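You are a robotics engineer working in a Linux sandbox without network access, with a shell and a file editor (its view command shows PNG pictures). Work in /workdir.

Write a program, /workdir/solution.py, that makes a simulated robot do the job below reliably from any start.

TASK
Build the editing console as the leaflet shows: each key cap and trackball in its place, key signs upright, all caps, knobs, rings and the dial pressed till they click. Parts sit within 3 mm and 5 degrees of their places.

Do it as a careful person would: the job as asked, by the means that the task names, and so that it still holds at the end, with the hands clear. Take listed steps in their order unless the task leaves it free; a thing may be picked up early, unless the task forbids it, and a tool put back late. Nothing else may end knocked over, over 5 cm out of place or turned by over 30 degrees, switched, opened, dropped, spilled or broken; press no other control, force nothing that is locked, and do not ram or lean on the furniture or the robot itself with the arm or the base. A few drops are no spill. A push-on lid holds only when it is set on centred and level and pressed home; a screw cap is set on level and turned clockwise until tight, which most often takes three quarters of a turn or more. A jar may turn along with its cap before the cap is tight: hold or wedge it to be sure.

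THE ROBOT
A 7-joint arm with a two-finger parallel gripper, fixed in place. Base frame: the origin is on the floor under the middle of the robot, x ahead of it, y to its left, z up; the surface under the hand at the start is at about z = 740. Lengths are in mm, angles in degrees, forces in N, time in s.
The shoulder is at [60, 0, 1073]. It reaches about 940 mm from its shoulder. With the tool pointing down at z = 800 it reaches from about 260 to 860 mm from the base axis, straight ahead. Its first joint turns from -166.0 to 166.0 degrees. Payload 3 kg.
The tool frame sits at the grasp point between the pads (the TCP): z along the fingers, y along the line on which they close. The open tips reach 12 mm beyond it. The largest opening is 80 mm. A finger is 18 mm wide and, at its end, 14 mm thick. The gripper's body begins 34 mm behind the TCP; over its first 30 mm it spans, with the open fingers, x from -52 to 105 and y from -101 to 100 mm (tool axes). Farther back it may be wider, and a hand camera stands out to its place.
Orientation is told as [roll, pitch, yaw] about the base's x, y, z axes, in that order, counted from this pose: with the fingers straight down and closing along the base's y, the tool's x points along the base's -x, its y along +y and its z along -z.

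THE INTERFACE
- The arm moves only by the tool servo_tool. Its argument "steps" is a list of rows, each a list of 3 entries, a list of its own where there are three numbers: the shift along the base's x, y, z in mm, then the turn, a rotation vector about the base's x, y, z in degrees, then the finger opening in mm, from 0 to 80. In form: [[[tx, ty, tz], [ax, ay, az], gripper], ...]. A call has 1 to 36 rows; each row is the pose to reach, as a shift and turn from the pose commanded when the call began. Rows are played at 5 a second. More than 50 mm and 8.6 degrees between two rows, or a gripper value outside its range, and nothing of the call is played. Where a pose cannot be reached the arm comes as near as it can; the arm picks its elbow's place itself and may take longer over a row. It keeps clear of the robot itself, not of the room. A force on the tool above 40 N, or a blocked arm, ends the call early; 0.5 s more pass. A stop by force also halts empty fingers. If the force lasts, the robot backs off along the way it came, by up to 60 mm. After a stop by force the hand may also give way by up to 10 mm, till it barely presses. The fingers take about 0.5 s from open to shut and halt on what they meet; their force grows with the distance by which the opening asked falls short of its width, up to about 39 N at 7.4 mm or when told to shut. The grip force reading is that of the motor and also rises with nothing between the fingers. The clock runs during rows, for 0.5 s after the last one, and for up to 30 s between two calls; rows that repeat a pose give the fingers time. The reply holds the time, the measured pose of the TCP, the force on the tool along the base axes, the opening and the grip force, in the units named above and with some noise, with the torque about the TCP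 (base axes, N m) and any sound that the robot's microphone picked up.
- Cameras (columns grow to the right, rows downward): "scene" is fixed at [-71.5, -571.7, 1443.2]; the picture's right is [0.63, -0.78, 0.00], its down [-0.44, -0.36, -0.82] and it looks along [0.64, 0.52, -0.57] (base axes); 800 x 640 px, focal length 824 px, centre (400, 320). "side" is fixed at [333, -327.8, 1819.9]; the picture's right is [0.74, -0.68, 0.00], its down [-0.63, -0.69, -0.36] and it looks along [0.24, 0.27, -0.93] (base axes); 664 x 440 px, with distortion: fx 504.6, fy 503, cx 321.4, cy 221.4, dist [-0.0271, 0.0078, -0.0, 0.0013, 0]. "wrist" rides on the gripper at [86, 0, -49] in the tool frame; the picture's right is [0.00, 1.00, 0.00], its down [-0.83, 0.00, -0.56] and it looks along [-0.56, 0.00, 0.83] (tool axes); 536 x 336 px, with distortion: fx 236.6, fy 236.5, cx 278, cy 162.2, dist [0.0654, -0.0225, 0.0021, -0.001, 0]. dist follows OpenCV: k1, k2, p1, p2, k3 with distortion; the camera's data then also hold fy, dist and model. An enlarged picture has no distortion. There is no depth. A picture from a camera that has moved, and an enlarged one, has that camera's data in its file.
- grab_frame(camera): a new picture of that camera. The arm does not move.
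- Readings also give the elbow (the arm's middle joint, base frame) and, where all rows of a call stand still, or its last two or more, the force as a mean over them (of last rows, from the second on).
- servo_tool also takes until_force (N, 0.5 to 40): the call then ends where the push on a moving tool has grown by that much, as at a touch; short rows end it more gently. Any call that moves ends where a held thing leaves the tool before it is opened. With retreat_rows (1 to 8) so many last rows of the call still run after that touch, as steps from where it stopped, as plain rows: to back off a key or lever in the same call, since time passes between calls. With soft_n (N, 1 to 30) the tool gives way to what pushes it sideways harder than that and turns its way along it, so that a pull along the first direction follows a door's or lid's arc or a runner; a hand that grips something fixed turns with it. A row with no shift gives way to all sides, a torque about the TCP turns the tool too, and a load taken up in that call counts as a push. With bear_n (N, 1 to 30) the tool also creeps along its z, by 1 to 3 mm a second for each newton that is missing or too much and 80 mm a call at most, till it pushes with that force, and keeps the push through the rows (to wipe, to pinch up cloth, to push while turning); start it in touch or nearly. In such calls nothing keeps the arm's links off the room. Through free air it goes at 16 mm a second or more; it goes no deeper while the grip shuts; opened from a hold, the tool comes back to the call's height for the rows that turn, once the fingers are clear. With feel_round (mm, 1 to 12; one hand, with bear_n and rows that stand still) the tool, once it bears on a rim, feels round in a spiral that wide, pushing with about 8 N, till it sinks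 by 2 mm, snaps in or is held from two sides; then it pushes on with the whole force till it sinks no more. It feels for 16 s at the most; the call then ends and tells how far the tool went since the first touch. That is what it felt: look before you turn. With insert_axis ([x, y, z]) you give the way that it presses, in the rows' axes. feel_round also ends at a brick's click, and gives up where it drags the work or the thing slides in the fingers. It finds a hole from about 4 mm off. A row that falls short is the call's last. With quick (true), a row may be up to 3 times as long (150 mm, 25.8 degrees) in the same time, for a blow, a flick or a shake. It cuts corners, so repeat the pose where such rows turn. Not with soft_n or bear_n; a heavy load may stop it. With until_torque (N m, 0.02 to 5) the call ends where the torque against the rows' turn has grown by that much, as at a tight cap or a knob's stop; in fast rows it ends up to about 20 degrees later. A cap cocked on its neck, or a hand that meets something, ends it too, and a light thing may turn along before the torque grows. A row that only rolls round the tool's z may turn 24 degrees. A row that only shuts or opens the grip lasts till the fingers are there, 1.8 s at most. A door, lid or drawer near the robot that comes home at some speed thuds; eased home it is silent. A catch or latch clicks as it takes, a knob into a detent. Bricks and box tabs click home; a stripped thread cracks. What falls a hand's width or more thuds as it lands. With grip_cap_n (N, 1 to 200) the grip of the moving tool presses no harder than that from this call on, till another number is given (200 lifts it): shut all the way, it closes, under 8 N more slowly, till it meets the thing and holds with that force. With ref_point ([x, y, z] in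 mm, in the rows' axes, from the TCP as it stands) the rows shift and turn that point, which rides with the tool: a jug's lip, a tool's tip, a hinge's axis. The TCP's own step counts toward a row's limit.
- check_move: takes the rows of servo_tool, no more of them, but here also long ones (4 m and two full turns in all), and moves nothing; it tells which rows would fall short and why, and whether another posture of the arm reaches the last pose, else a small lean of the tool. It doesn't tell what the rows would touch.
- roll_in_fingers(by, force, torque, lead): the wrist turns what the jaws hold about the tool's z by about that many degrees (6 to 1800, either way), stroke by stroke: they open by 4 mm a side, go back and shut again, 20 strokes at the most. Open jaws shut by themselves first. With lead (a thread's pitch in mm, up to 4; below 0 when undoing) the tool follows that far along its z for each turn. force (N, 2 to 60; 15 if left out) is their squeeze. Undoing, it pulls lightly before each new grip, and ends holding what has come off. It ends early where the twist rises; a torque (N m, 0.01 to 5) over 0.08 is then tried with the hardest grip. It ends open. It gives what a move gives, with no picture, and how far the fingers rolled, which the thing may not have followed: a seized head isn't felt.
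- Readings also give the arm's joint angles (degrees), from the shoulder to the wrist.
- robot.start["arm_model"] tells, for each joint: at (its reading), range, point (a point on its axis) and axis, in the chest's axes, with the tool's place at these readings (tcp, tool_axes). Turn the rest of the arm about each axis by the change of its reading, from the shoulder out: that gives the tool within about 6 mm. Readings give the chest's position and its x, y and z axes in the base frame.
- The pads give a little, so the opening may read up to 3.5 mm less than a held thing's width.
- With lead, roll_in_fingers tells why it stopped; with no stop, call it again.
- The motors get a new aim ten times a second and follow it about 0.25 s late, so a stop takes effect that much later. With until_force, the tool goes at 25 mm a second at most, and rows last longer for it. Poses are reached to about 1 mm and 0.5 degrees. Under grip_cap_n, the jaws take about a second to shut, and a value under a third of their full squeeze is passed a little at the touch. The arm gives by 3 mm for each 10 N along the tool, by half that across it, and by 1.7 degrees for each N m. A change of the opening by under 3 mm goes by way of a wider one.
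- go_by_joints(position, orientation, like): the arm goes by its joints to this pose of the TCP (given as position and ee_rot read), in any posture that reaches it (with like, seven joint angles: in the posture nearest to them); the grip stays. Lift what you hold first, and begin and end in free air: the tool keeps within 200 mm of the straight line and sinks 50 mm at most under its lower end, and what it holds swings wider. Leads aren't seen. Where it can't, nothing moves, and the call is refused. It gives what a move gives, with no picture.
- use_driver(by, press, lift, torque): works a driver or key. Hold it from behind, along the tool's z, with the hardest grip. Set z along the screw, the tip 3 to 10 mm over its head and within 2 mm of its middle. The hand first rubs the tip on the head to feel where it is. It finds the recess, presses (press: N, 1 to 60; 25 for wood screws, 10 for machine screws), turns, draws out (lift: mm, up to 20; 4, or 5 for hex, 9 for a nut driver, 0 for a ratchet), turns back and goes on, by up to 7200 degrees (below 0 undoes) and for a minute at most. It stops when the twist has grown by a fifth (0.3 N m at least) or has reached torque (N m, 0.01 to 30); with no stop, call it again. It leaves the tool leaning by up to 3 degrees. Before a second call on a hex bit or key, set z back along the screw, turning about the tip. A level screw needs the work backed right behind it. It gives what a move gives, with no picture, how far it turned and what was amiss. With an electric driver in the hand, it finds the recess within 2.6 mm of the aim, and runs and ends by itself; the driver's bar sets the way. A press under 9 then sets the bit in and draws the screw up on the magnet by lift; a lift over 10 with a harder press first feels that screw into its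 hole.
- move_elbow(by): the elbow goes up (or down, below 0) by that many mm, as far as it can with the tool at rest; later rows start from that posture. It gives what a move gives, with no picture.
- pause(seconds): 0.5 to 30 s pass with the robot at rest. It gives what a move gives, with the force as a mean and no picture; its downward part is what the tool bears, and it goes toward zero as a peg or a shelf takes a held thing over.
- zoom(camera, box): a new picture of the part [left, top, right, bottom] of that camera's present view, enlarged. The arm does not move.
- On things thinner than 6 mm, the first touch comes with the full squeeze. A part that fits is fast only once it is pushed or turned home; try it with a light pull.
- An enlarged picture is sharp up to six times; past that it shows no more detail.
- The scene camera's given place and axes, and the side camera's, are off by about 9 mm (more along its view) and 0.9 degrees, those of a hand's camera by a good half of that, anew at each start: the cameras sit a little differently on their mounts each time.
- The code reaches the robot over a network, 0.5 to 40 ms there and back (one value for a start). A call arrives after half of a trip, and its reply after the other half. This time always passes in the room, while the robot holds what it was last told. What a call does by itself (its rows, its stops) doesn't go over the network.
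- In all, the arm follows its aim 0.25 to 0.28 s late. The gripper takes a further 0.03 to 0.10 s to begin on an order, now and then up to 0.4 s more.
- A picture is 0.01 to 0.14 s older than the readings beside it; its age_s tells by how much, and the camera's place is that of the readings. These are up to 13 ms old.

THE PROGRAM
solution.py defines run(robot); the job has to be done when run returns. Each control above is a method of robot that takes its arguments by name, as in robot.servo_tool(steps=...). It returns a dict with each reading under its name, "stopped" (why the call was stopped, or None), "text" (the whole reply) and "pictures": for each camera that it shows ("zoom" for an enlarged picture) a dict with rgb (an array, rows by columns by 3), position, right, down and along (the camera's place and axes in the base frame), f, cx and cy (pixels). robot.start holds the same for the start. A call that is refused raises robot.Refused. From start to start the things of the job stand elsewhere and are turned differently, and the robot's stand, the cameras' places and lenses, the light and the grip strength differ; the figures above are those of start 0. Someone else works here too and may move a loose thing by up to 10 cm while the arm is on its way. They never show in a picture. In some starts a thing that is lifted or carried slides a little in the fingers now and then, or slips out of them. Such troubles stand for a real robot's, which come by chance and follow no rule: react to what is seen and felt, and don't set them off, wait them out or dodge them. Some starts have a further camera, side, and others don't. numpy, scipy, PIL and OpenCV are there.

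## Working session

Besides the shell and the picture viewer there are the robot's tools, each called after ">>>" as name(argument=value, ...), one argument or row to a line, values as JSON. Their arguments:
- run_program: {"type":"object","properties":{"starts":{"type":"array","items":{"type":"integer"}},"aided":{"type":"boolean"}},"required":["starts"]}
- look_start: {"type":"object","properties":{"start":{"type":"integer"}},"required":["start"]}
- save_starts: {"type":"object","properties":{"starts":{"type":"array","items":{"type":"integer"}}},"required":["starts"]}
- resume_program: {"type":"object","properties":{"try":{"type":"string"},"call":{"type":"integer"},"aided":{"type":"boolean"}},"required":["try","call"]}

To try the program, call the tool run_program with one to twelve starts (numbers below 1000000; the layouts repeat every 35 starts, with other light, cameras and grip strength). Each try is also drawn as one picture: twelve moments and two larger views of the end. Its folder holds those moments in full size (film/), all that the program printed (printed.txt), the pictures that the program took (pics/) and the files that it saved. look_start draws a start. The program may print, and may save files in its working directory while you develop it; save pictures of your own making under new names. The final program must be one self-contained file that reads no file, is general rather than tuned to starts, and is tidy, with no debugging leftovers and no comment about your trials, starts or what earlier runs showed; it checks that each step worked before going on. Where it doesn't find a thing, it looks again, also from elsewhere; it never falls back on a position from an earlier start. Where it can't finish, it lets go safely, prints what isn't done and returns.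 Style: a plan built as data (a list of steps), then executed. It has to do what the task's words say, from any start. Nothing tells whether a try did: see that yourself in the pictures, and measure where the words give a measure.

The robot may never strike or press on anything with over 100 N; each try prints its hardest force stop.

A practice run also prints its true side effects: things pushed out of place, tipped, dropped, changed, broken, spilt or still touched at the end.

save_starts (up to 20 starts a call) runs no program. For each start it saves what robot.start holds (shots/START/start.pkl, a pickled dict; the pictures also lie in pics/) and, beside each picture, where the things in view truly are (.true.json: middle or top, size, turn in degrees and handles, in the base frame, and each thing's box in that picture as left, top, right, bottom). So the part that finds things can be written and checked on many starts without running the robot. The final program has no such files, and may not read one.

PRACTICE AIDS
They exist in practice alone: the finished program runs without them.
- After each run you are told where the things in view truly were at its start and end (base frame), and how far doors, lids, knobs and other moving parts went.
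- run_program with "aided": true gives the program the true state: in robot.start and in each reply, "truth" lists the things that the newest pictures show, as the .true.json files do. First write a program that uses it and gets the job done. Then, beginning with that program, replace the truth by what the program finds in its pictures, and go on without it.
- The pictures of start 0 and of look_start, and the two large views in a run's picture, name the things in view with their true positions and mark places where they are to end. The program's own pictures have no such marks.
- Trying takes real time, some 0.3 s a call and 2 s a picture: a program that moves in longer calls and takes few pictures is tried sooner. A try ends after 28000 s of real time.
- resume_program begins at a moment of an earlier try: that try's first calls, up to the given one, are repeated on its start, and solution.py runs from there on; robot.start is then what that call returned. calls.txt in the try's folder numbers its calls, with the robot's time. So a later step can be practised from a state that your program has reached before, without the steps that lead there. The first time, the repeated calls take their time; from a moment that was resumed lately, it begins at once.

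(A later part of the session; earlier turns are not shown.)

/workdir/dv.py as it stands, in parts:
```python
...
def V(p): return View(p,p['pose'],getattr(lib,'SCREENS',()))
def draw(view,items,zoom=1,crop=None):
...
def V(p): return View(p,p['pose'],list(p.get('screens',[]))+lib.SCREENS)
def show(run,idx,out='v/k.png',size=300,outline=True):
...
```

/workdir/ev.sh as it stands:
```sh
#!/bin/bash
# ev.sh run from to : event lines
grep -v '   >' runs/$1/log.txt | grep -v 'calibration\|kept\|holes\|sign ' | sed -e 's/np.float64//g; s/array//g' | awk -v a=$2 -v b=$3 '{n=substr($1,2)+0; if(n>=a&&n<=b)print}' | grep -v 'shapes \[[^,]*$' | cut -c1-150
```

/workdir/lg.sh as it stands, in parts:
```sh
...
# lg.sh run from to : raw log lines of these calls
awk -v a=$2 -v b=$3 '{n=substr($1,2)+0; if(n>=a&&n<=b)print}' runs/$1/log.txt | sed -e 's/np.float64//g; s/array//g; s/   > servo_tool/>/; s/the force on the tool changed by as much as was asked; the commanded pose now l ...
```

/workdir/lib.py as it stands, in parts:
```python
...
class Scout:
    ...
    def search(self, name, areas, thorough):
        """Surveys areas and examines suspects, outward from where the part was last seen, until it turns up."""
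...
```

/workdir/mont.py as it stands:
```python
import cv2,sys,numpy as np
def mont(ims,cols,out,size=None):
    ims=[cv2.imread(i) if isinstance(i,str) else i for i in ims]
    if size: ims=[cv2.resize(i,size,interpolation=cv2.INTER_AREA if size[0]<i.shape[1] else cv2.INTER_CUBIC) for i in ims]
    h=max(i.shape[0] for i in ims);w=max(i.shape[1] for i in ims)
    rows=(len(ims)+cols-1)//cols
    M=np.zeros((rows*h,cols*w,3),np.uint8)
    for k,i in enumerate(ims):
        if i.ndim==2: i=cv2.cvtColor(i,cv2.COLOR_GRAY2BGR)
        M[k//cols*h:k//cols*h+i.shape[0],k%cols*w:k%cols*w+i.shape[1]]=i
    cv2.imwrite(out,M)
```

>>> run_program(
  starts=[77,78,79,80,83,84],
)

```text
start 77: the program ran to its end; ended at 2458 s after 1489 calls; force stops 0; side effects: none; picture: runs/034_start77/film.png
truly, at the start (base frame, mm): black trackball middle [573.0, 368.0, 766.0], turned 135.0 degrees; grey trackball middle [518.0, 215.0, 757.0], turned -30.0 degrees; white trackball middle [552.0, 288.0, 766.0], turned 86.0 degrees; green key cap middle [117.0, 670.0, 755.0], turned -156.0 degrees; red key cap middle [234.0, 429.0, 746.0], turned 88.0 degrees; yellow key cap middle [313.0, 757.0, 755.0], turned -142.0 degrees; blue key cap middle [75.0, 504.0, 746.0], turned -136.0 degrees; purple key cap middle [218.0, 487.0, 746.0], turned 60.0 degrees; brown key cap middle [433.0, 701.0, 755.0], turned -154.0 degrees; orange key cap middle [454.0, 666.0, 755.0], turned 176.0 degrees; white key cap middle [276.0, 357.0, 746.0], turned 1.0 degrees; teal key cap middle [131.0, 501.0, 746.0], turned 46.0 degrees; pink key cap middle [244.0, 746.0, 755.0], turned 92.0 degrees; silver ball ring middle [387.0, 263.0, 747.0], turned -43.0 degrees; silver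 ball ring middle [680.0, 394.0, 756.0], turned -161.0 degrees; silver ball ring middle [737.0, 290.0, 747.0], turned -5.0 degrees
truly, at the end (base frame, mm): black trackball middle [305.0, 569.0, 784.0], turned -163.0 degrees; grey trackball middle [357.0, 517.0, 784.0], turned 110.0 degrees; white trackball middle [410.0, 465.0, 784.0], turned 77.0 degrees; green key cap middle [376.0, 666.0, 788.0], turned -45.0 degrees; red key cap middle [401.0, 641.0, 788.0], turned -45.0 degrees; yellow key cap middle [314.0, 758.0, 755.0], turned -142.0 degrees; blue key cap middle [75.0, 504.0, 746.0], turned -136.0 degrees; purple key cap middle [219.0, 487.0, 746.0], turned 60.0 degrees; brown key cap middle [433.0, 702.0, 755.0], turned -154.0 degrees; orange key cap middle [454.0, 667.0, 755.0], turned 176.0 degrees; white key cap middle [276.0, 357.0, 746.0], turned 1.0 degrees; teal key cap middle [131.0, 501.0, 746.0], turned 46.0 degrees; pink key cap middle [244.0, 747.0, 755.0], turned 92.0 degrees; silver ball ring middle [304.0, 569.0, 785.0], turned -35.0 degrees; silver ball ring middle [410.0, 465.0, 786.0], turned -102.0 degrees; silver ball ring middle [357.0, 517.0, 785.0], turned -57.0 degrees
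FAILED 497 the fingers did not get hold of the knob
FAILED 1263 the ball ring was not found
The console is built.
[72] D; [89] D; [145] D; [163] D; [205] D; [222] D; [292] D; [317] knob has moved; [339] knob has moved; [349] knob has moved; [363] fingers did not get hold of the knob; [381] knob has moved; [403] knob has moved; [424] knob has moved; [443] fingers did not get hold of the knob; [463] fingers did n AGAIN=12 FELT=11 move_elbow=31
real 4014 cpu 811

start 78: the program ran to its end; ended at 2185 s after 1416 calls; force stops 0; side effects: none; picture: runs/034_start78/film.png
truly, at the start (base frame, mm): black trackball middle [509.0, -279.0, 757.0], turned -58.0 degrees; grey trackball middle [467.0, -123.0, 757.0], turned 135.0 degrees; white trackball middle [751.0, -309.0, 766.0], turned 2.0 degrees; green key cap middle [506.0, 170.0, 746.0], turned 110.0 degrees; red key cap middle [490.0, 320.0, 746.0], turned 151.0 degrees; yellow key cap middle [789.0, 127.0, 755.0], turned -176.0 degrees; blue key cap middle [531.0, -118.0, 746.0], turned -119.0 degrees; purple key cap middle [764.0, 176.0, 755.0], turned 115.0 degrees; brown key cap middle [831.0, 74.0, 755.0], turned -49.0 degrees; orange key cap middle [572.0, 237.0, 755.0], turned -5.0 degrees; white key cap middle [747.0, 285.0, 755.0], turned -117.0 degrees; teal key cap middle [540.0, 178.0, 750.0], turned 93.0 degrees; pink key cap middle [455.0, 210.0, 746.0], turned 78.0 degrees; silver ball ring middle [685.0, -378.0, 756.0], turned -73.0 degrees; silver ball ring middle [797.0, -426.0, 747.0], turned -91.0 degrees; silver ball ring middle [581.0, -305.0, 756.0], turned 1.0 degrees
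truly, at the end (base frame, mm): black trackball middle [615.0, 89.0, 784.0], turned -52.0 degrees; grey trackball middle [614.0, 15.0, 784.0], turned 147.0 degrees; white trackball middle [613.0, -59.0, 784.0], turned 0.0 degrees; green key cap middle [735.0, 105.0, 788.0], turned -91.0 degrees; red key cap middle [734.0, 69.0, 788.0], turned -91.0 degrees; yellow key cap middle [789.0, 127.0, 755.0], turned -176.0 degrees; blue key cap middle [531.0, -118.0, 746.0], turned -119.0 degrees; purple key cap middle [764.0, 176.0, 755.0], turned 115.0 degrees; brown key cap middle [831.0, 74.0, 755.0], turned -49.0 degrees; orange key cap middle [572.0, 237.0, 755.0], turned -5.0 degrees; white key cap middle [747.0, 285.0, 755.0], turned -117.0 degrees; teal key cap middle [540.0, 178.0, 750.0], turned 93.0 degrees; pink key cap middle [455.0, 210.0, 746.0], turned 78.0 degrees; silver ball ring middle [614.0, 15.0, 785.0], turned -79.0 degrees; silver ball ring middle [613.0, -59.0, 785.0], turned -92.0 degrees; silver ball ring middle [616.0, 89.0, 785.0], turned -8.0 degrees
FAILED 406 the fingers did not get hold of the knob
FAILED 1103 the shuttle ring was not found
FAILED 1415 the dial was not found
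The console is built.
[69] D; [104] D; [144] D; [166] D; [188] hand met something above the red cap; [227] D; [240] knob has moved; [259] fingers did not get hold of the knob; [269] knob has moved; [288] knob has moved; [298] knob has moved; [316] fingers did not get hold of the knob; [336] fingers did not get hold of th AGAIN=3 FELT=4 move_elbow=52
real 3263 cpu 746

start 79: the program ran to its end; ended at 2998 s after 1842 calls; force stops 1, the hardest at 40 N; side effects: none; picture: runs/034_start79/film.png
truly, at the start (base frame, mm): black trackball middle [514.0, -469.0, 757.0], turned 108.0 degrees; grey trackball middle [447.0, -274.0, 757.0], turned 172.0 degrees; white trackball middle [679.0, -455.0, 757.0], turned 26.0 degrees; green key cap middle [472.0, 62.0, 746.0], turned 151.0 degrees; red key cap middle [734.0, 210.0, 755.0], turned 29.0 degrees; yellow key cap middle [427.0, 197.0, 746.0], turned -17.0 degrees; blue key cap middle [736.0, 147.0, 755.0], turned 116.0 degrees; purple key cap middle [778.0, -34.0, 755.0], turned -41.0 degrees; brown key cap middle [744.0, 21.0, 755.0], turned -61.0 degrees; orange key cap middle [741.0, 60.0, 755.0], turned -177.0 degrees; white key cap middle [416.0, 19.0, 746.0], turned 0.0 degrees; teal key cap middle [627.0, 127.0, 755.0], turned 125.0 degrees; pink key cap middle [550.0, 221.0, 755.0], turned -23.0 degrees; silver ball ring middle [757.0, -441.0, 754.0], turned 142.0 degrees; silver ball ring middle [535.0, -345.0, 756.0], turned 85.0 degrees; silver ball ring middle [403.0, -402.0, 747.0], turned 155.0 degrees
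truly, at the end (base frame, mm): black trackball middle [566.0, 37.0, 784.0], turned 160.0 degrees; grey trackball middle [566.0, -37.0, 784.0], turned 179.0 degrees; white trackball middle [567.0, -112.0, 784.0], turned 25.0 degrees; green key cap middle [685.0, 56.0, 788.0], turned -90.0 degrees; red key cap middle [685.0, 20.0, 788.0], turned -90.0 degrees; yellow key cap middle [427.0, 197.0, 746.0], turned -17.0 degrees; blue key cap middle [736.0, 147.0, 755.0], turned 116.0 degrees; purple key cap middle [778.0, -34.0, 755.0], turned -41.0 degrees; brown key cap middle [744.0, 21.0, 755.0], turned -61.0 degrees; orange key cap middle [741.0, 60.0, 755.0], turned -177.0 degrees; white key cap middle [416.0, 19.0, 746.0], turned 0.0 degrees; teal key cap middle [629.0, 131.0, 755.0], turned 134.0 degrees; pink key cap middle [550.0, 221.0, 755.0], turned -23.0 degrees; silver ball ring middle [566.0, -111.0, 786.0], turned 149.0 degrees; silver ball ring middle [566.0, 37.0, 785.0], turned 117.0 degrees; silver ball ring middle [566.0, -37.0, 785.0], turned 142.0 degrees
FAILED 609 the fingers did not get hold of the knob
FAILED 1030 the D
FAILED 1495 the ball ring was not found
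FAILED 1841 the dial was not found
The console is built.
[72] D; [88] D; [136] D; [196] D; [270] red cap has moved; [312] D; [337] D; [394] D; [414] knob has moved; [436] fingers did not get hold of the knob; [456] fingers did not get hold of the knob; [476] fingers did not get hold of the knob; [491] knob has moved; [515] knob has moved; [537] fingers di AGAIN=15 FELT=11 move_elbow=67
real 4940 cpu 953

start 80: the program ran to its end; ended at 2398 s after 1535 calls; force stops 1, the hardest at 40 N; side effects: none; picture: runs/034_start80/film.png
truly, at the start (base frame, mm): black trackball middle [767.0, -421.0, 757.0], turned 81.0 degrees; grey trackball middle [502.0, -332.0, 757.0], turned 159.0 degrees; white trackball middle [524.0, -167.0, 757.0], turned 84.0 degrees; green key cap middle [426.0, 189.0, 746.0], turned -170.0 degrees; red key cap middle [494.0, 117.0, 746.0], turned -18.0 degrees; yellow key cap middle [610.0, 234.0, 755.0], turned -157.0 degrees; blue key cap middle [524.0, 29.0, 746.0], turned -23.0 degrees; purple key cap middle [452.0, 2.0, 746.0], turned -82.0 degrees; brown key cap middle [701.0, 305.0, 755.0], turned 39.0 degrees; orange key cap middle [826.0, -27.0, 755.0], turned 152.0 degrees; white key cap middle [763.0, 328.0, 751.0], turned -180.0 degrees; teal key cap middle [660.0, 280.0, 755.0], turned -80.0 degrees; pink key cap middle [800.0, 91.0, 755.0], turned 148.0 degrees; silver ball ring middle [493.0, -72.0, 747.0], turned 67.0 degrees; silver ball ring middle [537.0, -257.0, 753.0], turned 113.0 degrees; silver ball ring middle [527.0, -406.0, 747.0], turned -71.0 degrees
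truly, at the end (base frame, mm): black trackball middle [616.0, 87.0, 784.0], turned 85.0 degrees; grey trackball middle [616.0, 13.0, 784.0], turned 172.0 degrees; white trackball middle [616.0, -61.0, 784.0], turned 82.0 degrees; green key cap middle [734.0, 106.0, 788.0], turned -89.0 degrees; red key cap middle [735.0, 70.0, 788.0], turned -89.0 degrees; yellow key cap middle [610.0, 234.0, 755.0], turned -157.0 degrees; blue key cap middle [524.0, 29.0, 746.0], turned -23.0 degrees; brown key cap middle [701.0, 305.0, 755.0], turned 39.0 degrees; orange key cap middle [826.0, -27.0, 755.0], turned 152.0 degrees; white key cap middle [763.0, 328.0, 751.0], turned -180.0 degrees; teal key cap middle [660.0, 280.0, 755.0], turned -80.0 degrees; pink key cap middle [801.0, 91.0, 755.0], turned 150.0 degrees; silver ball ring middle [616.0, 87.0, 785.0], turned 61.0 degrees; silver ball ring middle [616.0, 13.0, 785.0], turned 149.0 degrees; silver ball ring middle [617.0, -61.0, 786.0], turned -96.0 degrees; black knob middle [715.0, -149.0, 789.0], turned -53.0 degrees
FAILED 804 the D
FAILED 1189 the ball ring was not found
FAILED 1534 the dial was not found
The console is built.
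[71] D; [96] D; [131] red cap has moved; [153] D; [171] D; [221] D; [242] D; [330] D; [344] knob has moved; [353] knob has moved; [370] knob has moved; [394] D; [533] D; [554] D; [817] D; [830] hand met something above the ball ring; [842] D; [881] D; [900] D; [1201] D; [1236] D AGAIN=13 FELT=12 PRESSED HOME=1 move_elbow=30
real 3972 cpu 683

start 83: the program ran to its end; ended at 3110 s after 2034 calls; force stops 0; side effects: none; picture: runs/034_start83/film.png
truly, at the start (base frame, mm): black trackball middle [466.0, 236.0, 757.0], turned -65.0 degrees; grey trackball middle [445.0, 150.0, 757.0], turned -49.0 degrees; white trackball middle [655.0, 74.0, 757.0], turned 139.0 degrees; green key cap middle [249.0, 453.0, 746.0], turned 33.0 degrees; red key cap middle [165.0, 449.0, 746.0], turned 35.0 degrees; yellow key cap middle [220.0, 420.0, 746.0], turned 141.0 degrees; blue key cap middle [220.0, 691.0, 750.0], turned 28.0 degrees; purple key cap middle [598.0, 571.0, 755.0], turned -17.0 degrees; brown key cap middle [334.0, 716.0, 755.0], turned -44.0 degrees; orange key cap middle [377.0, 353.0, 746.0], turned -83.0 degrees; white key cap middle [438.0, 701.0, 755.0], turned 116.0 degrees; teal key cap middle [544.0, 613.0, 755.0], turned -131.0 degrees; pink key cap middle [500.0, 619.0, 755.0], turned 43.0 degrees; silver ball ring middle [767.0, 323.0, 756.0], turned 29.0 degrees; silver ball ring middle [763.0, 213.0, 754.0], turned 49.0 degrees; silver ball ring middle [719.0, 145.0, 752.0], turned 143.0 degrees
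truly, at the end (base frame, mm): black trackball middle [375.0, 496.0, 784.0], turned -40.0 degrees; grey trackball middle [428.0, 444.0, 784.0], turned -49.0 degrees; white trackball middle [481.0, 393.0, 784.0], turned 142.0 degrees; green key cap middle [446.0, 593.0, 788.0], turned -45.0 degrees; red key cap middle [472.0, 568.0, 788.0], turned -45.0 degrees; yellow key cap middle [220.0, 420.0, 746.0], turned 141.0 degrees; blue key cap middle [220.0, 691.0, 750.0], turned 28.0 degrees; purple key cap middle [598.0, 571.0, 755.0], turned -17.0 degrees; brown key cap middle [334.0, 716.0, 755.0], turned -44.0 degrees; orange key cap middle [377.0, 353.0, 746.0], turned -83.0 degrees; white key cap middle [439.0, 702.0, 755.0], turned 116.0 degrees; teal key cap middle [582.0, 657.0, 750.0], turned 154.0 degrees; pink key cap middle [499.0, 621.0, 755.0], turned 32.0 degrees; silver ball ring middle [293.0, 397.0, 747.0], turned 25.0 degrees; silver ball ring middle [293.0, 397.0, 762.0], turned 25.0 degrees; silver ball ring middle [375.0, 496.0, 785.0], turned 142.0 degrees
FAILED 648 the D
FAILED 1329 the ball ring was not found
FAILED 1630 the ball ring was not found
FAILED 2033 the dial was not found
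The console is built.
[65] green cap has moved; [89] D; [137] D; [175] D; [202] D; [348] D; [395] D; [433] D; [452] knob has moved; [470] knob has moved; [480] knob has moved; [499] knob has moved; [519] knob has moved; [539] knob has moved; [548] knob has moved; [559] fingers did not get hold of the knob; [609] part sli AGAIN=12 FELT=2 PRESSED HOME=4 'pop=3 move_elbow=50  at its end=41
real 4748 cpu 1087

start 84: the program ran to its end; ended at 2573 s after 1520 calls; force stops 0; side effects: none; picture: runs/034_start84/film.png
truly, at the start (base frame, mm): black trackball middle [576.0, -215.0, 766.0], turned 91.0 degrees; grey trackball middle [685.0, -195.0, 766.0], turned 90.0 degrees; white trackball middle [749.0, -92.0, 766.0], turned -117.0 degrees; green key cap middle [389.0, 218.0, 746.0], turned -20.0 degrees; red key cap middle [467.0, 276.0, 746.0], turned -51.0 degrees; yellow key cap middle [655.0, 291.0, 755.0], turned 140.0 degrees; blue key cap middle [673.0, 365.0, 755.0], turned -70.0 degrees; purple key cap middle [449.0, 15.0, 746.0], turned -157.0 degrees; brown key cap middle [709.0, 284.0, 755.0], turned 166.0 degrees; orange key cap middle [758.0, 72.0, 755.0], turned 86.0 degrees; white key cap middle [742.0, 186.0, 755.0], turned -155.0 degrees; teal key cap middle [442.0, 374.0, 746.0], turned 143.0 degrees; pink key cap middle [452.0, 213.0, 746.0], turned 170.0 degrees; silver ball ring middle [429.0, -233.0, 747.0], turned 85.0 degrees; silver ball ring middle [407.0, -138.0, 747.0], turned -167.0 degrees; silver ball ring middle [695.0, -346.0, 753.0], turned -106.0 degrees
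truly, at the end (base frame, mm): black trackball middle [567.0, 137.0, 784.0], turned 90.0 degrees; grey trackball middle [567.0, 63.0, 784.0], turned 90.0 degrees; white trackball middle [568.0, -11.0, 784.0], turned -120.0 degrees; green key cap middle [686.0, 155.0, 788.0], turned -90.0 degrees; red key cap middle [686.0, 119.0, 788.0], turned -90.0 degrees; yellow key cap middle [655.0, 291.0, 755.0], turned 140.0 degrees; blue key cap middle [673.0, 365.0, 755.0], turned -70.0 degrees; purple key cap middle [447.0, 17.0, 746.0], turned -151.0 degrees; brown key cap middle [709.0, 284.0, 755.0], turned 166.0 degrees; orange key cap middle [758.0, 72.0, 755.0], turned 86.0 degrees; white key cap middle [742.0, 186.0, 755.0], turned -155.0 degrees; teal key cap middle [442.0, 374.0, 746.0], turned 143.0 degrees; pink key cap middle [442.0, 213.0, 746.0], turned -179.0 degrees; silver ball ring middle [567.0, 63.0, 785.0], turned 87.0 degrees; silver ball ring middle [567.0, 137.0, 785.0], turned -57.0 degrees; silver ball ring middle [568.0, -11.0, 786.0], turned -82.0 degrees
FAILED 461 the knob has moved
FAILED 673 the knob has moved
FAILED 1264 the ball ring was not found
The console is built.
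[71] D; [129] D; [220] D; [271] D; [288] D; [301] knob has moved; [319] fingers did not get hold of the knob; [339] fingers did not get hold of the knob; [358] fingers did not get hold of the knob; [378] fingers did not get hold of the knob; [389] knob has moved; [406] knob has moved; [433] fingers  AGAIN=9 FELT=1 move_elbow=51
real 3773 cpu 1001
```

```bash
cd /workdir; ./ev.sh 034_start78 226 340 | grep -v 'survey' | cut -c1-150
```

```text
[226] DROP knob [ 20.17 -31.32  86.17]
[227] TROUBLE the D
[236] shapes [(0.44), (0.32), (0.22), None, None, None]
[236] examine <knob? [-51.1 -30.7  42.2] tilt 50 yaw -157 s=0.41 c=0.3> -> <? [-51.  -31.9  40.2] tilt 38 yaw -180 s=0.44 c=0.0> #53
[236] is <knob [-51.  -31.9  40.2] tilt 38 yaw -180 s=0.44 c=0.1> True 2 #54
[238] grasp [ 0.  0. 17.] pitch 20.39 (([  3.58, -17.87,   0.  ]), (1.9376231519903149)) 32.00
[240] sees knob [0.79 0.68 0.  ] 3.16 0.16 #55
[240] TROUBLE the knob has moved
[245] shapes [(0.42), (0.26), (0.31), None, None, (0.18)]
[245] examine <knob [-51.  -31.9  40.2] tilt 38 yaw -180 s=0.44 c=0.1> -> None #56
[253] shapes [(0.44), (0.24), (0.21), None, None, None]
[253] examine <knob? [-49.8 -28.6  40.9] tilt 49 yaw 157 s=0.38 c=0.4> -> <? [-51.2 -29.7  39.9] tilt 36 yaw -180 s=0.44 c=0.0> #58
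[253] is <knob [-51.2 -29.7  39.9] tilt 36 yaw -180 s=0.44 c=0.2> True 2 #59
[255] grasp [ 0.  0. 17.] pitch 17.60 (([ -2.91, -17.93,   0.  ]), (-1.1769517637278546)) 32.00
[259] TROUBLE the fingers did not get hold of the knob
[264] shapes [(0.45), (0.3), (0.32), None, None, None]
[264] examine <knob [-51.2 -29.7  39.9] tilt 36 yaw -180 s=0.44 c=0.2> -> <? [-46.5 -26.5  37.3] tilt 36 yaw 158 s=0.45 c=0.0> #60
[264] is <knob [-46.5 -26.5  37.3] tilt 36 yaw 158 s=0.45 c=0.2> True 2 #61
[267] grasp [ 6.  0. 17.] pitch -0.35 (([-12.15, -33.89,   0.  ]), (-19.729834134567263)) 32.00
[269] sees knob [ 0.78 -0.31  0.  ] 2.09 0.15 #62
[269] TROUBLE the knob has moved
[275] shapes [(0.4), (0.0), (0.37), None, None, None]
[275] examine <knob [-46.5 -26.5  37.3] tilt 36 yaw 158 s=0.45 c=0.2> -> None #63
[283] shapes [(0.45), (0.3), (0.2), None, None, None]
[283] examine <knob? [-51.2 -30.1  42.1] tilt 53 yaw -179 s=0.41 c=0.3> -> <? [-51.2 -31.6  39.5] tilt 35 yaw -180 s=0.45 c=0.0> #65
[283] is <knob [-51.2 -31.6  39.5] tilt 35 yaw -180 s=0.45 c=0.1> True 2 #66
[285] grasp [ 3.  0. 17.] pitch 16.67 (([  4.87, -17.33,   0.  ]), (15.700234742557612)) 32.00
[288] sees knob [-0.11  0.17  0.  ] 3.21 0.16 #67
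[288] TROUBLE the knob has moved
[293] shapes [(0.43), (0.29), (0.31), None, None, None]
[293] examine <knob [-51.2 -31.6  39.5] tilt 35 yaw -180 s=0.45 c=0.1> -> <? [-51.7 -28.8  42.3] tilt 37 yaw -180 s=0.43 c=0.0> #68
[293] is <knob [-51.7 -28.8  42.3] tilt 37 yaw -180 s=0.43 c=0.1> True 2 #69
[295] grasp [ 3.   0.  15.5] pitch 18.88 (([ -1.19, -18.35,   0.  ]), (-15.984379145384692)) 32.00
[298] sees knob [ 0.74 -0.33  0.  ] 2.95 0.13 #70
[298] TROUBLE the knob has moved
[303] shapes [(0.43), (0.34), (0.32), None, None, None]
[303] examine <knob [-51.7 -28.8  42.3] tilt 37 yaw -180 s=0.43 c=0.1> -> None #71
[311] shapes [(0.45), (0.29), (0.27), None, None, None]
[311] examine <knob? [-51.1 -30.2  42.4] tilt 49 yaw 180 s=0.42 c=0.4> -> <? [-50.9 -29.7  39.7] tilt 33 yaw 150 s=0.45 c=0.0> #73
[311] is <knob [-50.9 -29.7  39.7] tilt 33 yaw 150 s=0.45 c=0.2> True 2 #74
[312] grasp [ 0.  0. 17.] pitch 20.74 (([ -3.32, -11.53,   0.  ]), (-16.068998388028398)) 32.00
[316] TROUBLE the fingers did not get hold of the knob
[321] shapes [(0.35), (0.33), (0.31), None, None, None]
[321] examine <knob [-50.9 -29.7  39.7] tilt 33 yaw 150 s=0.45 c=0.2> -> None #75
[329] shapes [(0.46), (0.31), (0.24), None, None, None]
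[329] examine <knob? [-51.1 -30.1  42.4] tilt 51 yaw 180 s=0.39 c=0.3> -> <? [-51.1 -29.9  40.1] tilt 35 yaw -180 s=0.46 c=0.0> #77
[329] is <knob [-51.1 -29.9  40.1] tilt 35 yaw -180 s=0.46 c=0.2> True 2 #78
[332] grasp [ 0.  0. 17.] pitch -17.35 (([ -2.61, -17.94,   0.  ]), (178.85653036038943)) 32.00
[336] TROUBLE the fingers did not get hold of the knob
```

```bash
cd /workdir && for s in 77 78 79 80 83 84; do echo "== $s"; grep -E '\] (DROP|is <|DONE|FAILED).*knob' runs/034_start$s/log.txt | sed -e 's/ yaw [-0-9]*//; s/ True.*#/#/; s/is <knob//; s/  */ /g' | cut -c1-62 | awk '/DROP|DONE|FAIL/{n=0; print; next} {if(n++<2)print}'; done; python3 - <<'E'
from dv import *
show('034_start78',[52,54,55],size=300)
E
```

```text
== 77
[196] [154.3 31.2 18. ] tilt 0 s=0.76 c=0.3>#41
[204] DROP knob [ 72.89 -36.48 86.74]
[215] [114.7 -2.5 18. ] tilt 0 s=0.77 c=0.2>#45
[221] DROP knob [ 52.28 -59.99 88.54]
[242] [138.8 35.9 20.7] tilt 89 s=0.73 c=1.1>#51
[259] [-165.1 61.1 9. ] tilt 0 s=0.74 c=0.4>#54
[275] DONE knob
[283] [139.9 256.1 18. ] tilt 0 s=0.76 c=0.4>#60
[291] DROP knob [95.16 87.45 88.24]
[312] [-50.7 119.7 37.4] tilt 26 s=0.47 c=0.1>#66
[334] [-50.6 44. 39.7] tilt 39 s=0.45 c=0.1>#72
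[497] FAILED the fingers did not get hold of the knob
[497] DONE knob
[1101] [116.7 165. 18. ] tilt 0 s=0.73 c=0.8>#262
== 78
[219] [-132.4 99.3 9.9] tilt 4 s=0.72 c=0.6>#50
[226] DROP knob [ 20.17 -31.32 86.17]
[236] [-51. -31.9 40.2] tilt 38 s=0.44 c=0.1>#54
[253] [-51.2 -29.7 39.9] tilt 36 s=0.44 c=0.2>#59
[406] FAILED the fingers did not get hold of the knob
[406] DONE knob
[413] [-52.4 -25.1 36.9] tilt 30 s=0.50 c=0.2>#97
[436] [-39.6 19.3 47.9] tilt 16 s=0.72 c=0.3>#103
[442] DROP knob [ 48.19 -118.11 91.07]
[462] [ 51.1 -151.6 46.9] tilt 90 s=0.69 c=0.6>#109
[481] [-161. -178. 9.] tilt 0 s=0.81 c=0.5>#112
[488] DROP knob [ 50.99 -116.31 90.47]
[498] [ -32.8 -143.3 45.3] tilt 0 s=0.74 c=0.3>#116
[521] [ 44.5 -119.2 47.5] tilt 0 s=0.72 c=0.1>#122
[521] DONE knob
[1004] [-266.9 170.3 9. ] tilt 0 s=0.78 c=0.7>#238
[1288] [-267. 170.2 9. ] tilt 0 s=0.80 c=0.4>#306
== 79
[303] [-234.3 208.5 10.5] tilt 8 s=0.63 c=0.4>#64
[311] DROP knob [-17.24 -1.89 87.48]
[329] [-75.3 50.9 47.7] tilt 14 s=0.67 c=0.5>#70
[336] DROP knob [ 15.24 -33.21 85.88]
[346] [-26.8 4. 47.1] tilt 89 s=0.65 c=0.7>#74
[364] [-48.8 229.1 18. ] tilt 0 s=0.74 c=1.0>#77
[381] DONE knob
[385] [-208. 38.8 9. ] tilt 0 s=0.72 c=0.5>#82
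[393] DROP knob [-95.06 -30.23 85.78]
[408] [-51.9 42.5 39.7] tilt 37 s=0.45 c=0.1>#87
[427] [-51.3 44.2 40. ] tilt 41 s=0.46 c=0.2>#92
[609] FAILED the fingers did not get hold of the knob
[609] DONE knob
[1289] [-135.8 -76.1 11.9] tilt 88 s=0.68 c=1.0>#270
[1656] [-135.8 -76.2 11.8] tilt 88 s=0.70 c=0.9>#361
== 80
[213] [ 94.1 260.1 18. ] tilt 0 s=0.78 c=0.6>#46
[220] DROP knob [ 77.66 140.37 88.12]
[235] [ 90.8 225.9 18. ] tilt 0 s=0.76 c=0.4>#51
[241] DROP knob [60.06 22.88 87.32]
[263] [108.5 114.7 20.5] tilt 90 s=0.70 c=0.5> False 4 #56
[282] [-33.2 211.1 20.9] tilt 93 s=0.77 c=1.6>#59
[317] DONE knob
[323] [-203.6 298.5 9. ] tilt 0 s=0.73 c=0.4>#68
[329] DROP knob [-39.74 30.97 88.22]
[341] [-52.4 43.7 39.8] tilt 33 s=0.44 c=0.2>#72
[349] [-47.9 48.4 38.7] tilt 41 s=0.45 c=0.2>#75
[393] DROP knob [ 25.56 -83.99 86.12]
[407] [-22.3 1.7 45.6] tilt 0 s=0.74 c=0.2>#91
[422] DONE knob
== 83
[341] [ 76.1 349. 18. ] tilt 0 s=0.72 c=0.3>#62
[347] DROP knob [ 51.88 -61.16 87.61]
[357] [ 68.8 -78.5 47.1] tilt 89 s=0.64 c=0.6>#66
[387] [-169. -41.6 9.2] tilt 0 s=0.74 c=0.5>#73
[394] DROP knob [ 46.51 -61.02 85.51]
[404] [ 3.8 -55.9 45.8] tilt 0 s=0.69 c=0.2>#77
[419] DONE knob
[424] [123.9 347.4 18. ] tilt 0 s=0.65 c=0.1>#82
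[432] DROP knob [ 61.56 -36.19 88.11]
[448] [-50.8 -28.2 37.2] tilt 26 s=0.43 c=0.2>#87
[465] [-51.2 -31.4 40.2] tilt 37 s=0.44 c=0.1>#92
[646] DROP knob [-59.3 5.12 84.41]
[648] DONE knob
[1231] [-107.1 66.3 18. ] tilt 0 s=0.66 c=0.6>#271
[1526] [-107.1 66.2 18. ] tilt 0 s=0.61 c=0.7>#344
== 84
[264] [153.9 4.2 18. ] tilt 0 s=0.70 c=0.2>#54
[270] DROP knob [ 84.12 -38.82 87.71]
[280] [150.9 2.4 18. ] tilt 0 s=0.81 c=0.8>#58
[287] DROP knob [ 49.43 -59.14 88.71]
[297] [-51.4 -31.4 40.3] tilt 37 s=0.44 c=0.1>#62
[314] [-51. -30.1 39.6] tilt 33 s=0.44 c=0.2>#67
[461] FAILED the knob has moved
[461] DONE knob
[473] [-51.2 44. 39.6] tilt 34 s=0.45 c=0.2>#106
[494] [-50.9 44.4 39.9] tilt 38 s=0.43 c=0.2>#110
[673] FAILED the knob has moved
[673] DONE knob
[1061] [112.1 -21.4 18. ] tilt 0 s=0.78 c=0.2>#240
[1168] [-14.7 328. 18. ] tilt 0 s=0.81 c=0.3>#271
```

View /workdir/v/k.png

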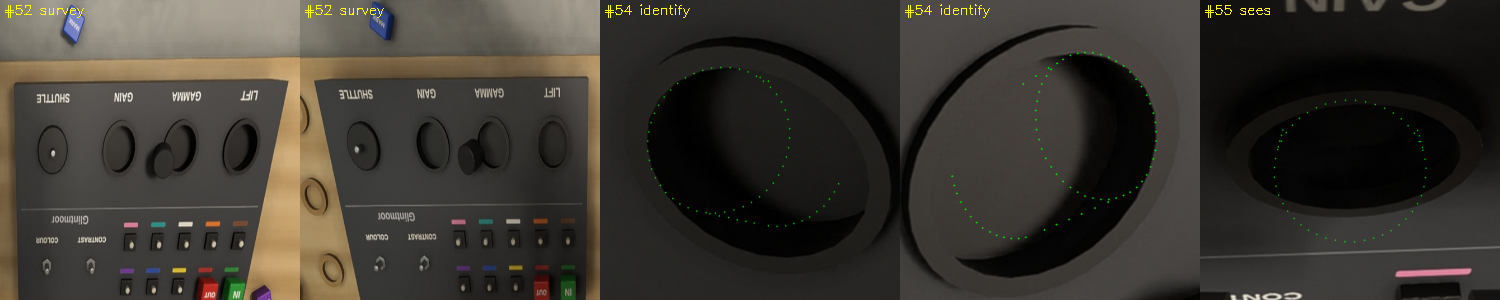

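```bash
cd /workdir && python3 - <<'E'
import glob,re,collections,numpy as np
D=collections.defaultdict(list)
for f in sorted(glob.glob('runs/02[5-9]_*/log.txt')+glob.glob('runs/03[0-4]_*/log.txt')):
    L=[l for l in open(f) if '   >' not in l]
    for i,l in enumerate(L):
        m=re.search(r'\] is <([a-z ]+) \[([^]]*)\] tilt (\d+) .* s=([\d.]+) c=([\d.]+)',l)
        if not m: continue
        ok=None
        for x in L[i+1:i+12]:
            if 'in hand' in x or 'aside' in x or 'DROP' in x or 'DONE' in x or 'slipped' in x: ok=True;break
            if 'TROUBLE' in x: ok=False;break
            if 'examine' in x or 'survey' in x: break
        p=np.array(m[2].split(),float); on=abs(p[0])<95 and abs(p[1])<160
        sh=m[1] if 'ring' in m[1] else m[1].split()[-1]
        D[sh,on,int(m[3])>20,ok].append(float(m[4]))
for k in sorted(D,key=str):
    v=np.sort(D[k]); print(*k,len(v),v[:7],np.median(v).round(2))
E
for s in 77 79 80 83 84; do echo "== $s"; grep -E '\] (DROP|is <|DONE|FAILED).*ball ring' runs/034_start$s/log.txt | sed -e 's/ yaw [-0-9]*//; s/ True.*#/#/; s/is <ball ring//; s/  */ /g' | cut -c1-62 | tail -7; done
```

```text
ball ring False False False 1 [0.78] 0.78
ball ring False False None 52 [0.64 0.71 0.72 0.76 0.78 0.8  0.81] 0.88
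ball ring False False True 139 [0.5  0.53 0.58 0.58 0.59 0.63 0.64] 0.85
ball ring False True False 1 [0.76] 0.76
ball ring False True True 6 [0.57 0.69 0.8  0.81 0.82 0.84] 0.8
ball ring True False False 1 [0.9] 0.9
ball ring True False None 7 [0.74 0.84 0.85 0.87 0.88 0.88 0.9 ] 0.87
ball ring True False True 15 [0.47 0.82 0.84 0.86 0.86 0.87 0.88] 0.88
ball ring True True True 6 [0.81 0.82 0.86 0.86 0.89 0.89] 0.86
ball False False None 23 [0.63 0.66 0.69 0.69 0.71 0.74 0.75] 0.85
ball False False True 131 [0.52 0.56 0.59 0.6  0.6  0.61 0.62] 0.75
ball True False True 12 [0.59 0.67 0.69 0.69 0.74 0.74 0.75] 0.74
cap False False False 14 [0.73 0.76 0.77 0.83 0.84 0.85 0.88] 0.88
cap False False None 117 [0.6  0.6  0.62 0.67 0.68 0.69 0.69] 0.86
cap False False True 447 [0.49 0.54 0.56 0.56 0.58 0.58 0.62] 0.87
cap False True False 4 [0.85 0.87 0.92 0.93] 0.9
cap False True None 12 [0.73 0.8  0.82 0.82 0.87 0.87 0.87] 0.87
cap False True True 67 [0.63 0.74 0.78 0.78 0.79 0.8  0.8 ] 0.87
cap True False False 1 [0.92] 0.92
cap True False None 2 [0.66 0.9 ] 0.78
cap True False True 24 [0.75 0.78 0.82 0.84 0.84 0.85 0.86] 0.88
cap True True True 12 [0.77 0.78 0.82 0.82 0.83 0.86 0.87] 0.86
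dial False False False 2 [0.59 0.63] 0.61
dial False False None 25 [0.48 0.53 0.54 0.54 0.54 0.55 0.56] 0.57
dial False False True 41 [0.48 0.49 0.52 0.52 0.53 0.53 0.54] 0.59
dial False True None 2 [0.4  0.41] 0.4
dial False True True 3 [0.54 0.55 0.59] 0.55
dial True True True 1 [0.54] 0.54
knob False False None 12 [0.61 0.66 0.71 0.73 0.74 0.75 0.76] 0.76
knob False False True 97 [0.63 0.63 0.64 0.64 0.65 0.68 0.68] 0.76
knob False True None 2 [0.68 0.7 ] 0.69
knob False True True 10 [0.69 0.7  0.7  0.7  0.73 0.73 0.74] 0.73
knob True False True 10 [0.63 0.66 0.67 0.69 0.7  0.7  0.72] 0.7
knob True True False 69 [0.43 0.43 0.43 0.43 0.43 0.43 0.43] 0.45
knob True True True 5 [0.64 0.65 0.65 0.68 0.69] 0.65
shuttle ring False False None 32 [0.71 0.75 0.75 0.77 0.77 0.79 0.8 ] 0.82
shuttle ring False False True 36 [0.74 0.74 0.76 0.77 0.77 0.78 0.79] 0.82
shuttle ring False True True 1 [0.77] 0.77
shuttle ring True False None 1 [0.48] 0.48
shuttle ring True False True 6 [0.74 0.75 0.76 0.76 0.78 0.83] 0.76
== 77
[895] DONE ball ring
[931] [-0.5 83.6 46.3] tilt 5 s=0.82 c=0.2>#217
[938] DROP ball ring [-30.78 8.1 86.44]
[948] [-30.4 11.6 54. ] tilt 24 s=0.89 c=0.7>#221
[956] DROP ball ring [-47.4 -29.68 83.84]
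[1263] FAILED the ball ring was not found
[1263] DONE ball ring
== 79
[1119] DROP ball ring [-30.83 3.02 82.78]
[1133] [ 9.7 -79.8 43.7] tilt 0 s=0.88 c=0.3>#236
[1150] DONE ball ring
[1193] [-47.8 40.3 59.4] tilt 0 s=0.89 c=0.4>#251
[1200] DROP ball ring [-49.85 -29.06 84.68]
[1495] FAILED the ball ring was not found
[1495] DONE ball ring
== 80
[870] DONE ball ring
[874] [-138.9 -376.6 7.5] tilt 0 s=0.89 c=0.6>#207
[880] DROP ball ring [-49.49 -31.32 85.42]
[890] [ -69.2 -107.4 52.8] tilt 19 s=0.92 c=0.4>#211
[899] DROP ball ring [-47.99 -31.82 85.52]
[1189] FAILED the ball ring was not found
[1189] DONE ball ring
== 83
[1002] [-49.5 115.5 44.2] tilt 0 s=0.87 c=0.2>#218
[1037] [-49.2 115.5 44.3] tilt 0 s=0.86 c=0.2>#221
[1037] DONE ball ring
[1329] FAILED the ball ring was not found
[1329] DONE ball ring
[1630] FAILED the ball ring was not found
[1630] DONE ball ring
== 84
[882] DROP ball ring [-48.22 42.81 84.71]
[892] [-30.5 -18.4 56.6] tilt 29 s=0.86 c=0.8>#202
[913] DONE ball ring
[959] [-46.6 44.7 59.4] tilt 0 s=0.89 c=0.3>#217
[965] DROP ball ring [-48.38 -29.59 84.81]
[1264] FAILED the ball ring was not found
[1264] DONE ball ring
```

```bash
cd /workdir && for s in 78 79 80 83; do echo "== $s"; grep -E '\] (DROP|is <|DONE|FAILED).*(dial|shuttle)' runs/034_start$s/log.txt | sed -e 's/ yaw [-0-9]*//; s/ True.*#/#/; s/is <//; s/  */ /g' | cut -c1-70 | tail -8; done;  grep -E '\] (DROP|is <|DONE|FAILED|aside|PRESSED|TROUBLE)' runs/034_start83/log.txt | awk '{n=substr($1,2)+0; if(n>715&&n<1040)print}' | sed -e 's/ yaw [-0-9]*//; s/ True.*#/#/; s/is <//; s/  */ /g' | cut -c1-70;  python3 - <<'E'
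import cv2,numpy as np,glob
ims=[]
for s in (78,79,80,83):
    f=sorted(glob.glob(f'runs/034_start{s}/film/*.png'))[-1]; im=cv2.imread(f); print(im.shape); ims.append(cv2.resize(im,(750,600)))
cv2.imwrite('v/k.png',np.vstack([np.hstack(ims[:2]),np.hstack(ims[2:])]))
E
```

```text
== 78
[1103] FAILED the shuttle ring was not found
[1103] DONE shuttle ring
[1107] dial [-180.9 15. 11.4] tilt 0 s=0.52 c=0.6>#263
[1113] DROP dial [-76.52 -89.53 92.37]
[1134] dial [-164.4 19.1 11. ] tilt 180 s=0.40 c=0.9> False 3 #268
[1249] dial [-164.4 19.3 11. ] tilt 180 s=0.41 c=0.9> False 3 #293
[1415] FAILED the dial was not found
[1415] DONE dial
== 79
[1519] shuttle ring [ 148.4 -168.8 16. ] tilt 0 s=0.79 c=0.7>#331
[1525] DROP shuttle ring [ 67.56 -147.55 86.58]
[1539] shuttle ring [ 150.2 -166.2 16. ] tilt 0 s=0.83 c=0.7>#336
[1555] DONE shuttle ring
[1559] dial [ 127.3 -256.9 20. ] tilt 0 s=0.56 c=0.2>#341
[1566] DROP dial [ -49.62 -114.96 95.08]
[1841] FAILED the dial was not found
[1841] DONE dial
== 80
[1200] DROP shuttle ring [ -49.16 -113.92 85.42]
[1210] shuttle ring [ -48.9 -112.9 46.1] tilt 0 s=0.48 c=0.3>#289
[1223] shuttle ring [ -47.9 -113.8 44. ] tilt 0 s=0.74 c=0.2>#292
[1223] DONE shuttle ring
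[1227] dial [ 69.2 -316.8 20. ] tilt 0 s=0.64 c=1.1>#294
[1235] DROP dial [ -48.06 -114.02 96.62]
[1534] FAILED the dial was not found
[1534] DONE dial
== 83
[1697] shuttle ring [ -87.2 -118.6 45.7] tilt 12 s=0.78 c=0.7>#383
[1711] DONE shuttle ring
[1715] dial [ 117.7 -392.9 11. ] tilt 0 s=0.58 c=0.8>#388
[1725] DROP dial [ -9.44 -184.93 93.71]
[1736] dial [ 33.7 -250.8 20. ] tilt 0 s=0.65 c=0.6>#392
[1742] DROP dial [ -48.57 -116. 98.31]
[2033] FAILED the dial was not found
[2033] DONE dial
[723] DONE white ball
[729] ball ring [ 106.7 -284.2 16.5] tilt 0 s=0.88 c=0.8>#159
[737] DROP ball ring [-49.24 117.2 83.31]
[738] TROUBLE the D
[768] shuttle ring [ 141.3 -114.6 16. ] tilt 0 s=0.71 c=0.3>#168
[827] ball ring [ 25.6 -359.1 14.5] tilt 15 s=0.78 c=1.2>#180
[834] DROP ball ring [ -16.19 -100.57 89.11]
[835] TROUBLE the D
[848] ball ring [ 9.5 -174.1 34.6] tilt 46 s=0.81 c=1.8>#185
[862] aside [-180. 105. 0.] True (np.float64(-9.118989380222592), 0.0,
[872] ball ring [-178.5 106.9 7.5] tilt 0 s=0.85 c=0.4>#190
[887] aside [-180. 105. 0.] True (np.float64(1.8194519795207813e-08), 
[979] ball ring [ -52.5 -375.9 12.2] tilt 10 s=0.77 c=0.5>#212
[1002] ball ring [-49.5 115.5 44.2] tilt 0 s=0.87 c=0.2>#218
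[1008] PRESSED HOME ball ring False [ 1.53 1.85 -0.09]
[1015] PRESSED HOME red cap False [-0.15 0.94 0.11]
[1022] PRESSED HOME green cap False [ 0.9 -0.34 0.31]
[1030] PRESSED HOME knob False [ 0.58 -0.28 0.41]
[1037] ball ring [-49.2 115.5 44.3] tilt 0 s=0.86 c=0.2>#221
[1037] DONE ball ring
(400, 640, 3)
(400, 640, 3)
(400, 640, 3)
(400, 640, 3)
```

View /workdir/v/k.png

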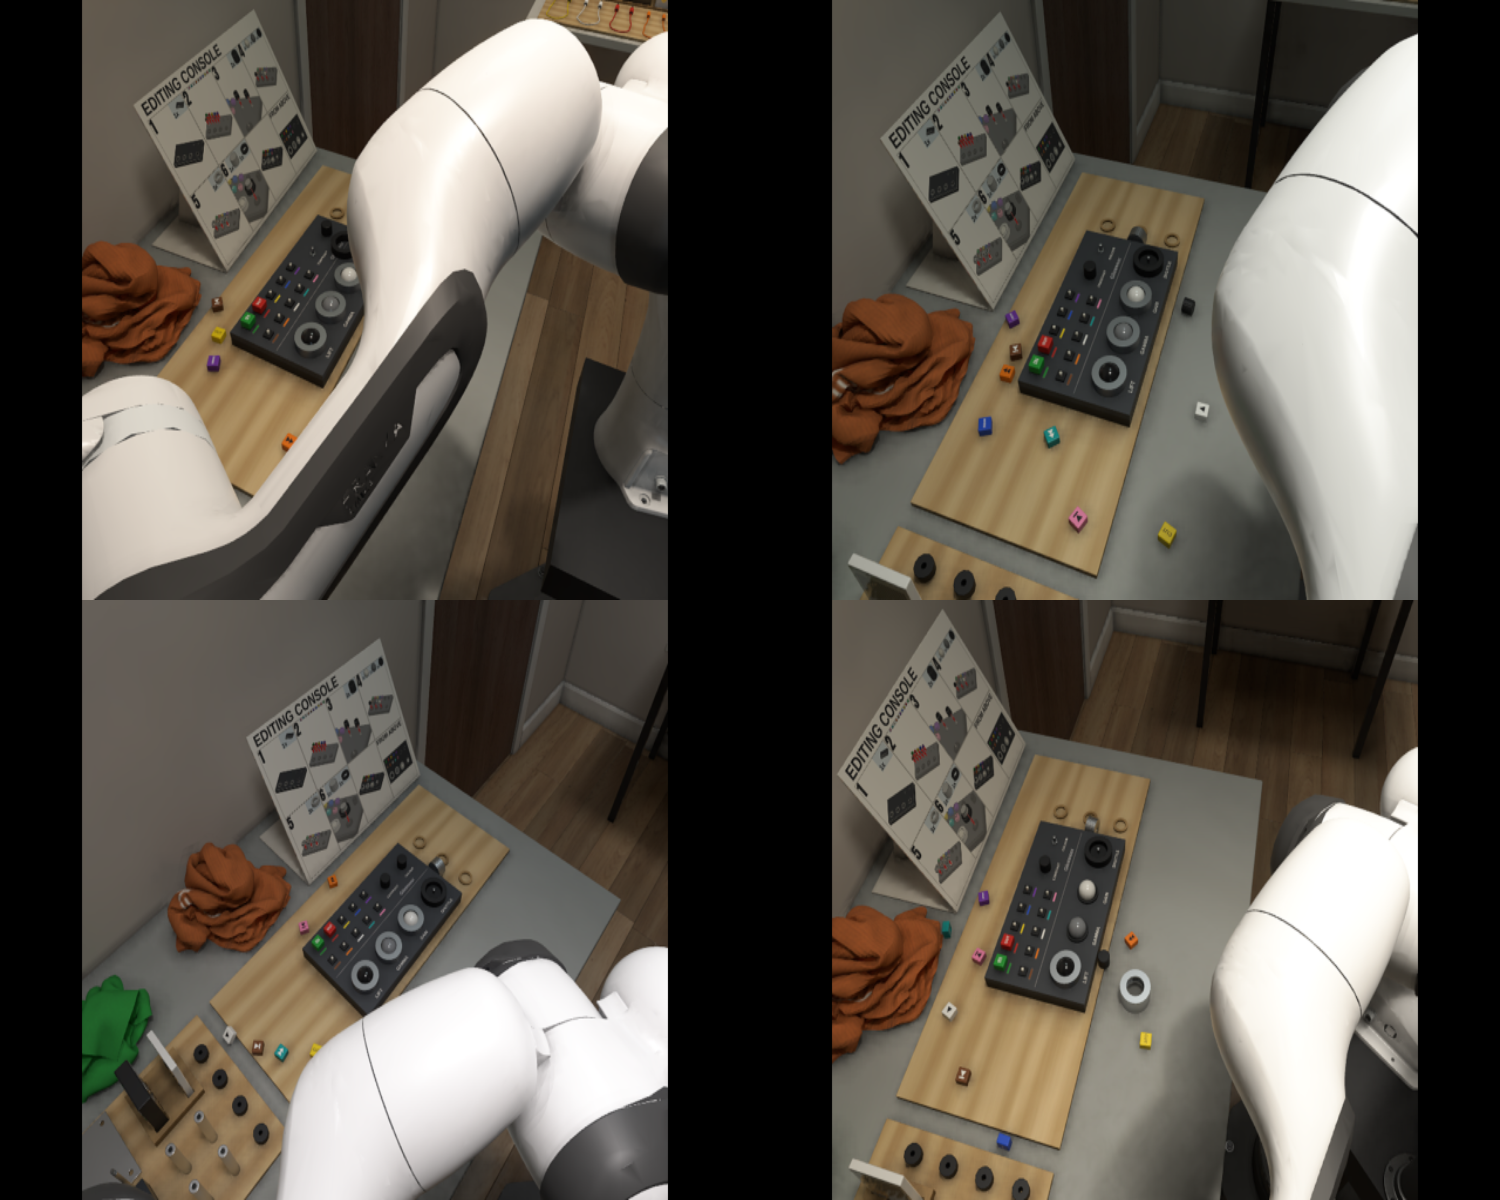

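```bash
cd /workdir && grep -E '\] (DROP).*(shuttle)' runs/034_start78/log.txt; for a in "79 1566" "80 1235" "83 1742" "78 790"; do set -- $a; echo "== $1"; ./ev.sh 034_start$1 $2 $(($2+40)) | grep 'survey\|examine' | cut -c1-130 | head -7; done
```

```text
[774] DROP shuttle ring [ 68.28 -73.81  84.67]
[797] DROP shuttle ring [ -47.01 -112.03   84.47]
== 79
[1572] survey (-115.0, 70.0, -140.0, 140.0) 0 #343
[1576] survey (-115.0, 70.0, -420.0, -140.0) 2 #344
[1580] examine <dial? [  -6.  -178.    26.5] tilt 89 yaw 66 s=0.44 c=1.3> -> None #345
[1584] survey (-300.0, -115.0, -140.0, 140.0) 4 #346
[1589] survey (-300.0, -115.0, -420.0, -140.0) 0 #347
[1593] survey (70.0, 255.0, -140.0, 140.0) 8 #348
[1597] survey (70.0, 255.0, -420.0, -140.0) 0 #349
== 80
[1241] survey (-115.0, 70.0, -140.0, 140.0) 0 #296
[1245] survey (-115.0, 70.0, -420.0, -140.0) 2 #297
[1249] examine <dial? [ -86.5 -140.6   54.4] tilt 87 yaw 5 s=0.41 c=0.9> -> None #298
[1254] survey (-300.0, -115.0, -140.0, 140.0) 4 #299
[1258] survey (-300.0, -115.0, -420.0, -140.0) 0 #300
[1263] survey (70.0, 255.0, -140.0, 140.0) 4 #301
[1269] survey (70.0, 255.0, -420.0, -140.0) 1 #302
== 83
[1748] survey (-115.0, 70.0, -140.0, 140.0) 2 #394
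[1752] survey (-115.0, 70.0, -420.0, -140.0) 1 #395
[1757] survey (-300.0, -115.0, -140.0, 140.0) 2 #396
[1761] survey (-300.0, -115.0, -420.0, -140.0) 0 #397
[1765] survey (70.0, 255.0, -140.0, 140.0) 6 #398
[1769] survey (70.0, 255.0, -420.0, -140.0) 0 #399
[1776] survey (-410.0, -300.0, -140.0, 140.0) 1 #400
== 78
[790] examine <shuttle ring? [147.9 -48.5  15.4] tilt 1 yaw 0 s=0.82 c=0.2> -> <? [147.6 -48.6  16. ] tilt 0 yaw -0 s=0.84 c=0.0> 
[803] survey (-115.0, 70.0, -140.0, 140.0) 1 #188
[807] examine <shuttle ring? [ -9.6 -99.7  48.1] tilt 0 yaw 0 s=0.35 c=0.4> -> None #189
[811] survey (-115.0, 70.0, -420.0, -140.0) 1 #190
[815] survey (-300.0, -115.0, -140.0, 140.0) 4 #191
[819] survey (-300.0, -115.0, -420.0, -140.0) 0 #192
[823] survey (70.0, 255.0, -140.0, 140.0) 4 #193
```

```bash
cd /workdir && python3 - <<'E'
from dv import *
rows=[]
def crops(run,idx,P,h=45):
    K=pickle.load(open(f'runs/{run}/kept.pkl','rb'))
    return [draw(V(p),[],3,(np.array(P,float),h)) for i in idx for p in K[i][3]]
ims=crops('034_start79',[344,345],(-6,-178,27))+crops('034_start80',[297],(-20,-190,27))+crops('034_start83',[395],(-20,-190,27))+crops('034_start78',[188,189],(-40,-112,48),60)+crops('034_start78',[268],(-164,19,11))+crops('034_start78',[263],(-181,15,11))
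while len(ims)%6: ims.append(ims[0]*0)
cv2.imwrite('v/k.png',np.vstack([np.hstack(ims[i:i+6]) for i in range(0,len(ims),6)]))
E
```

```text
(no output)
```

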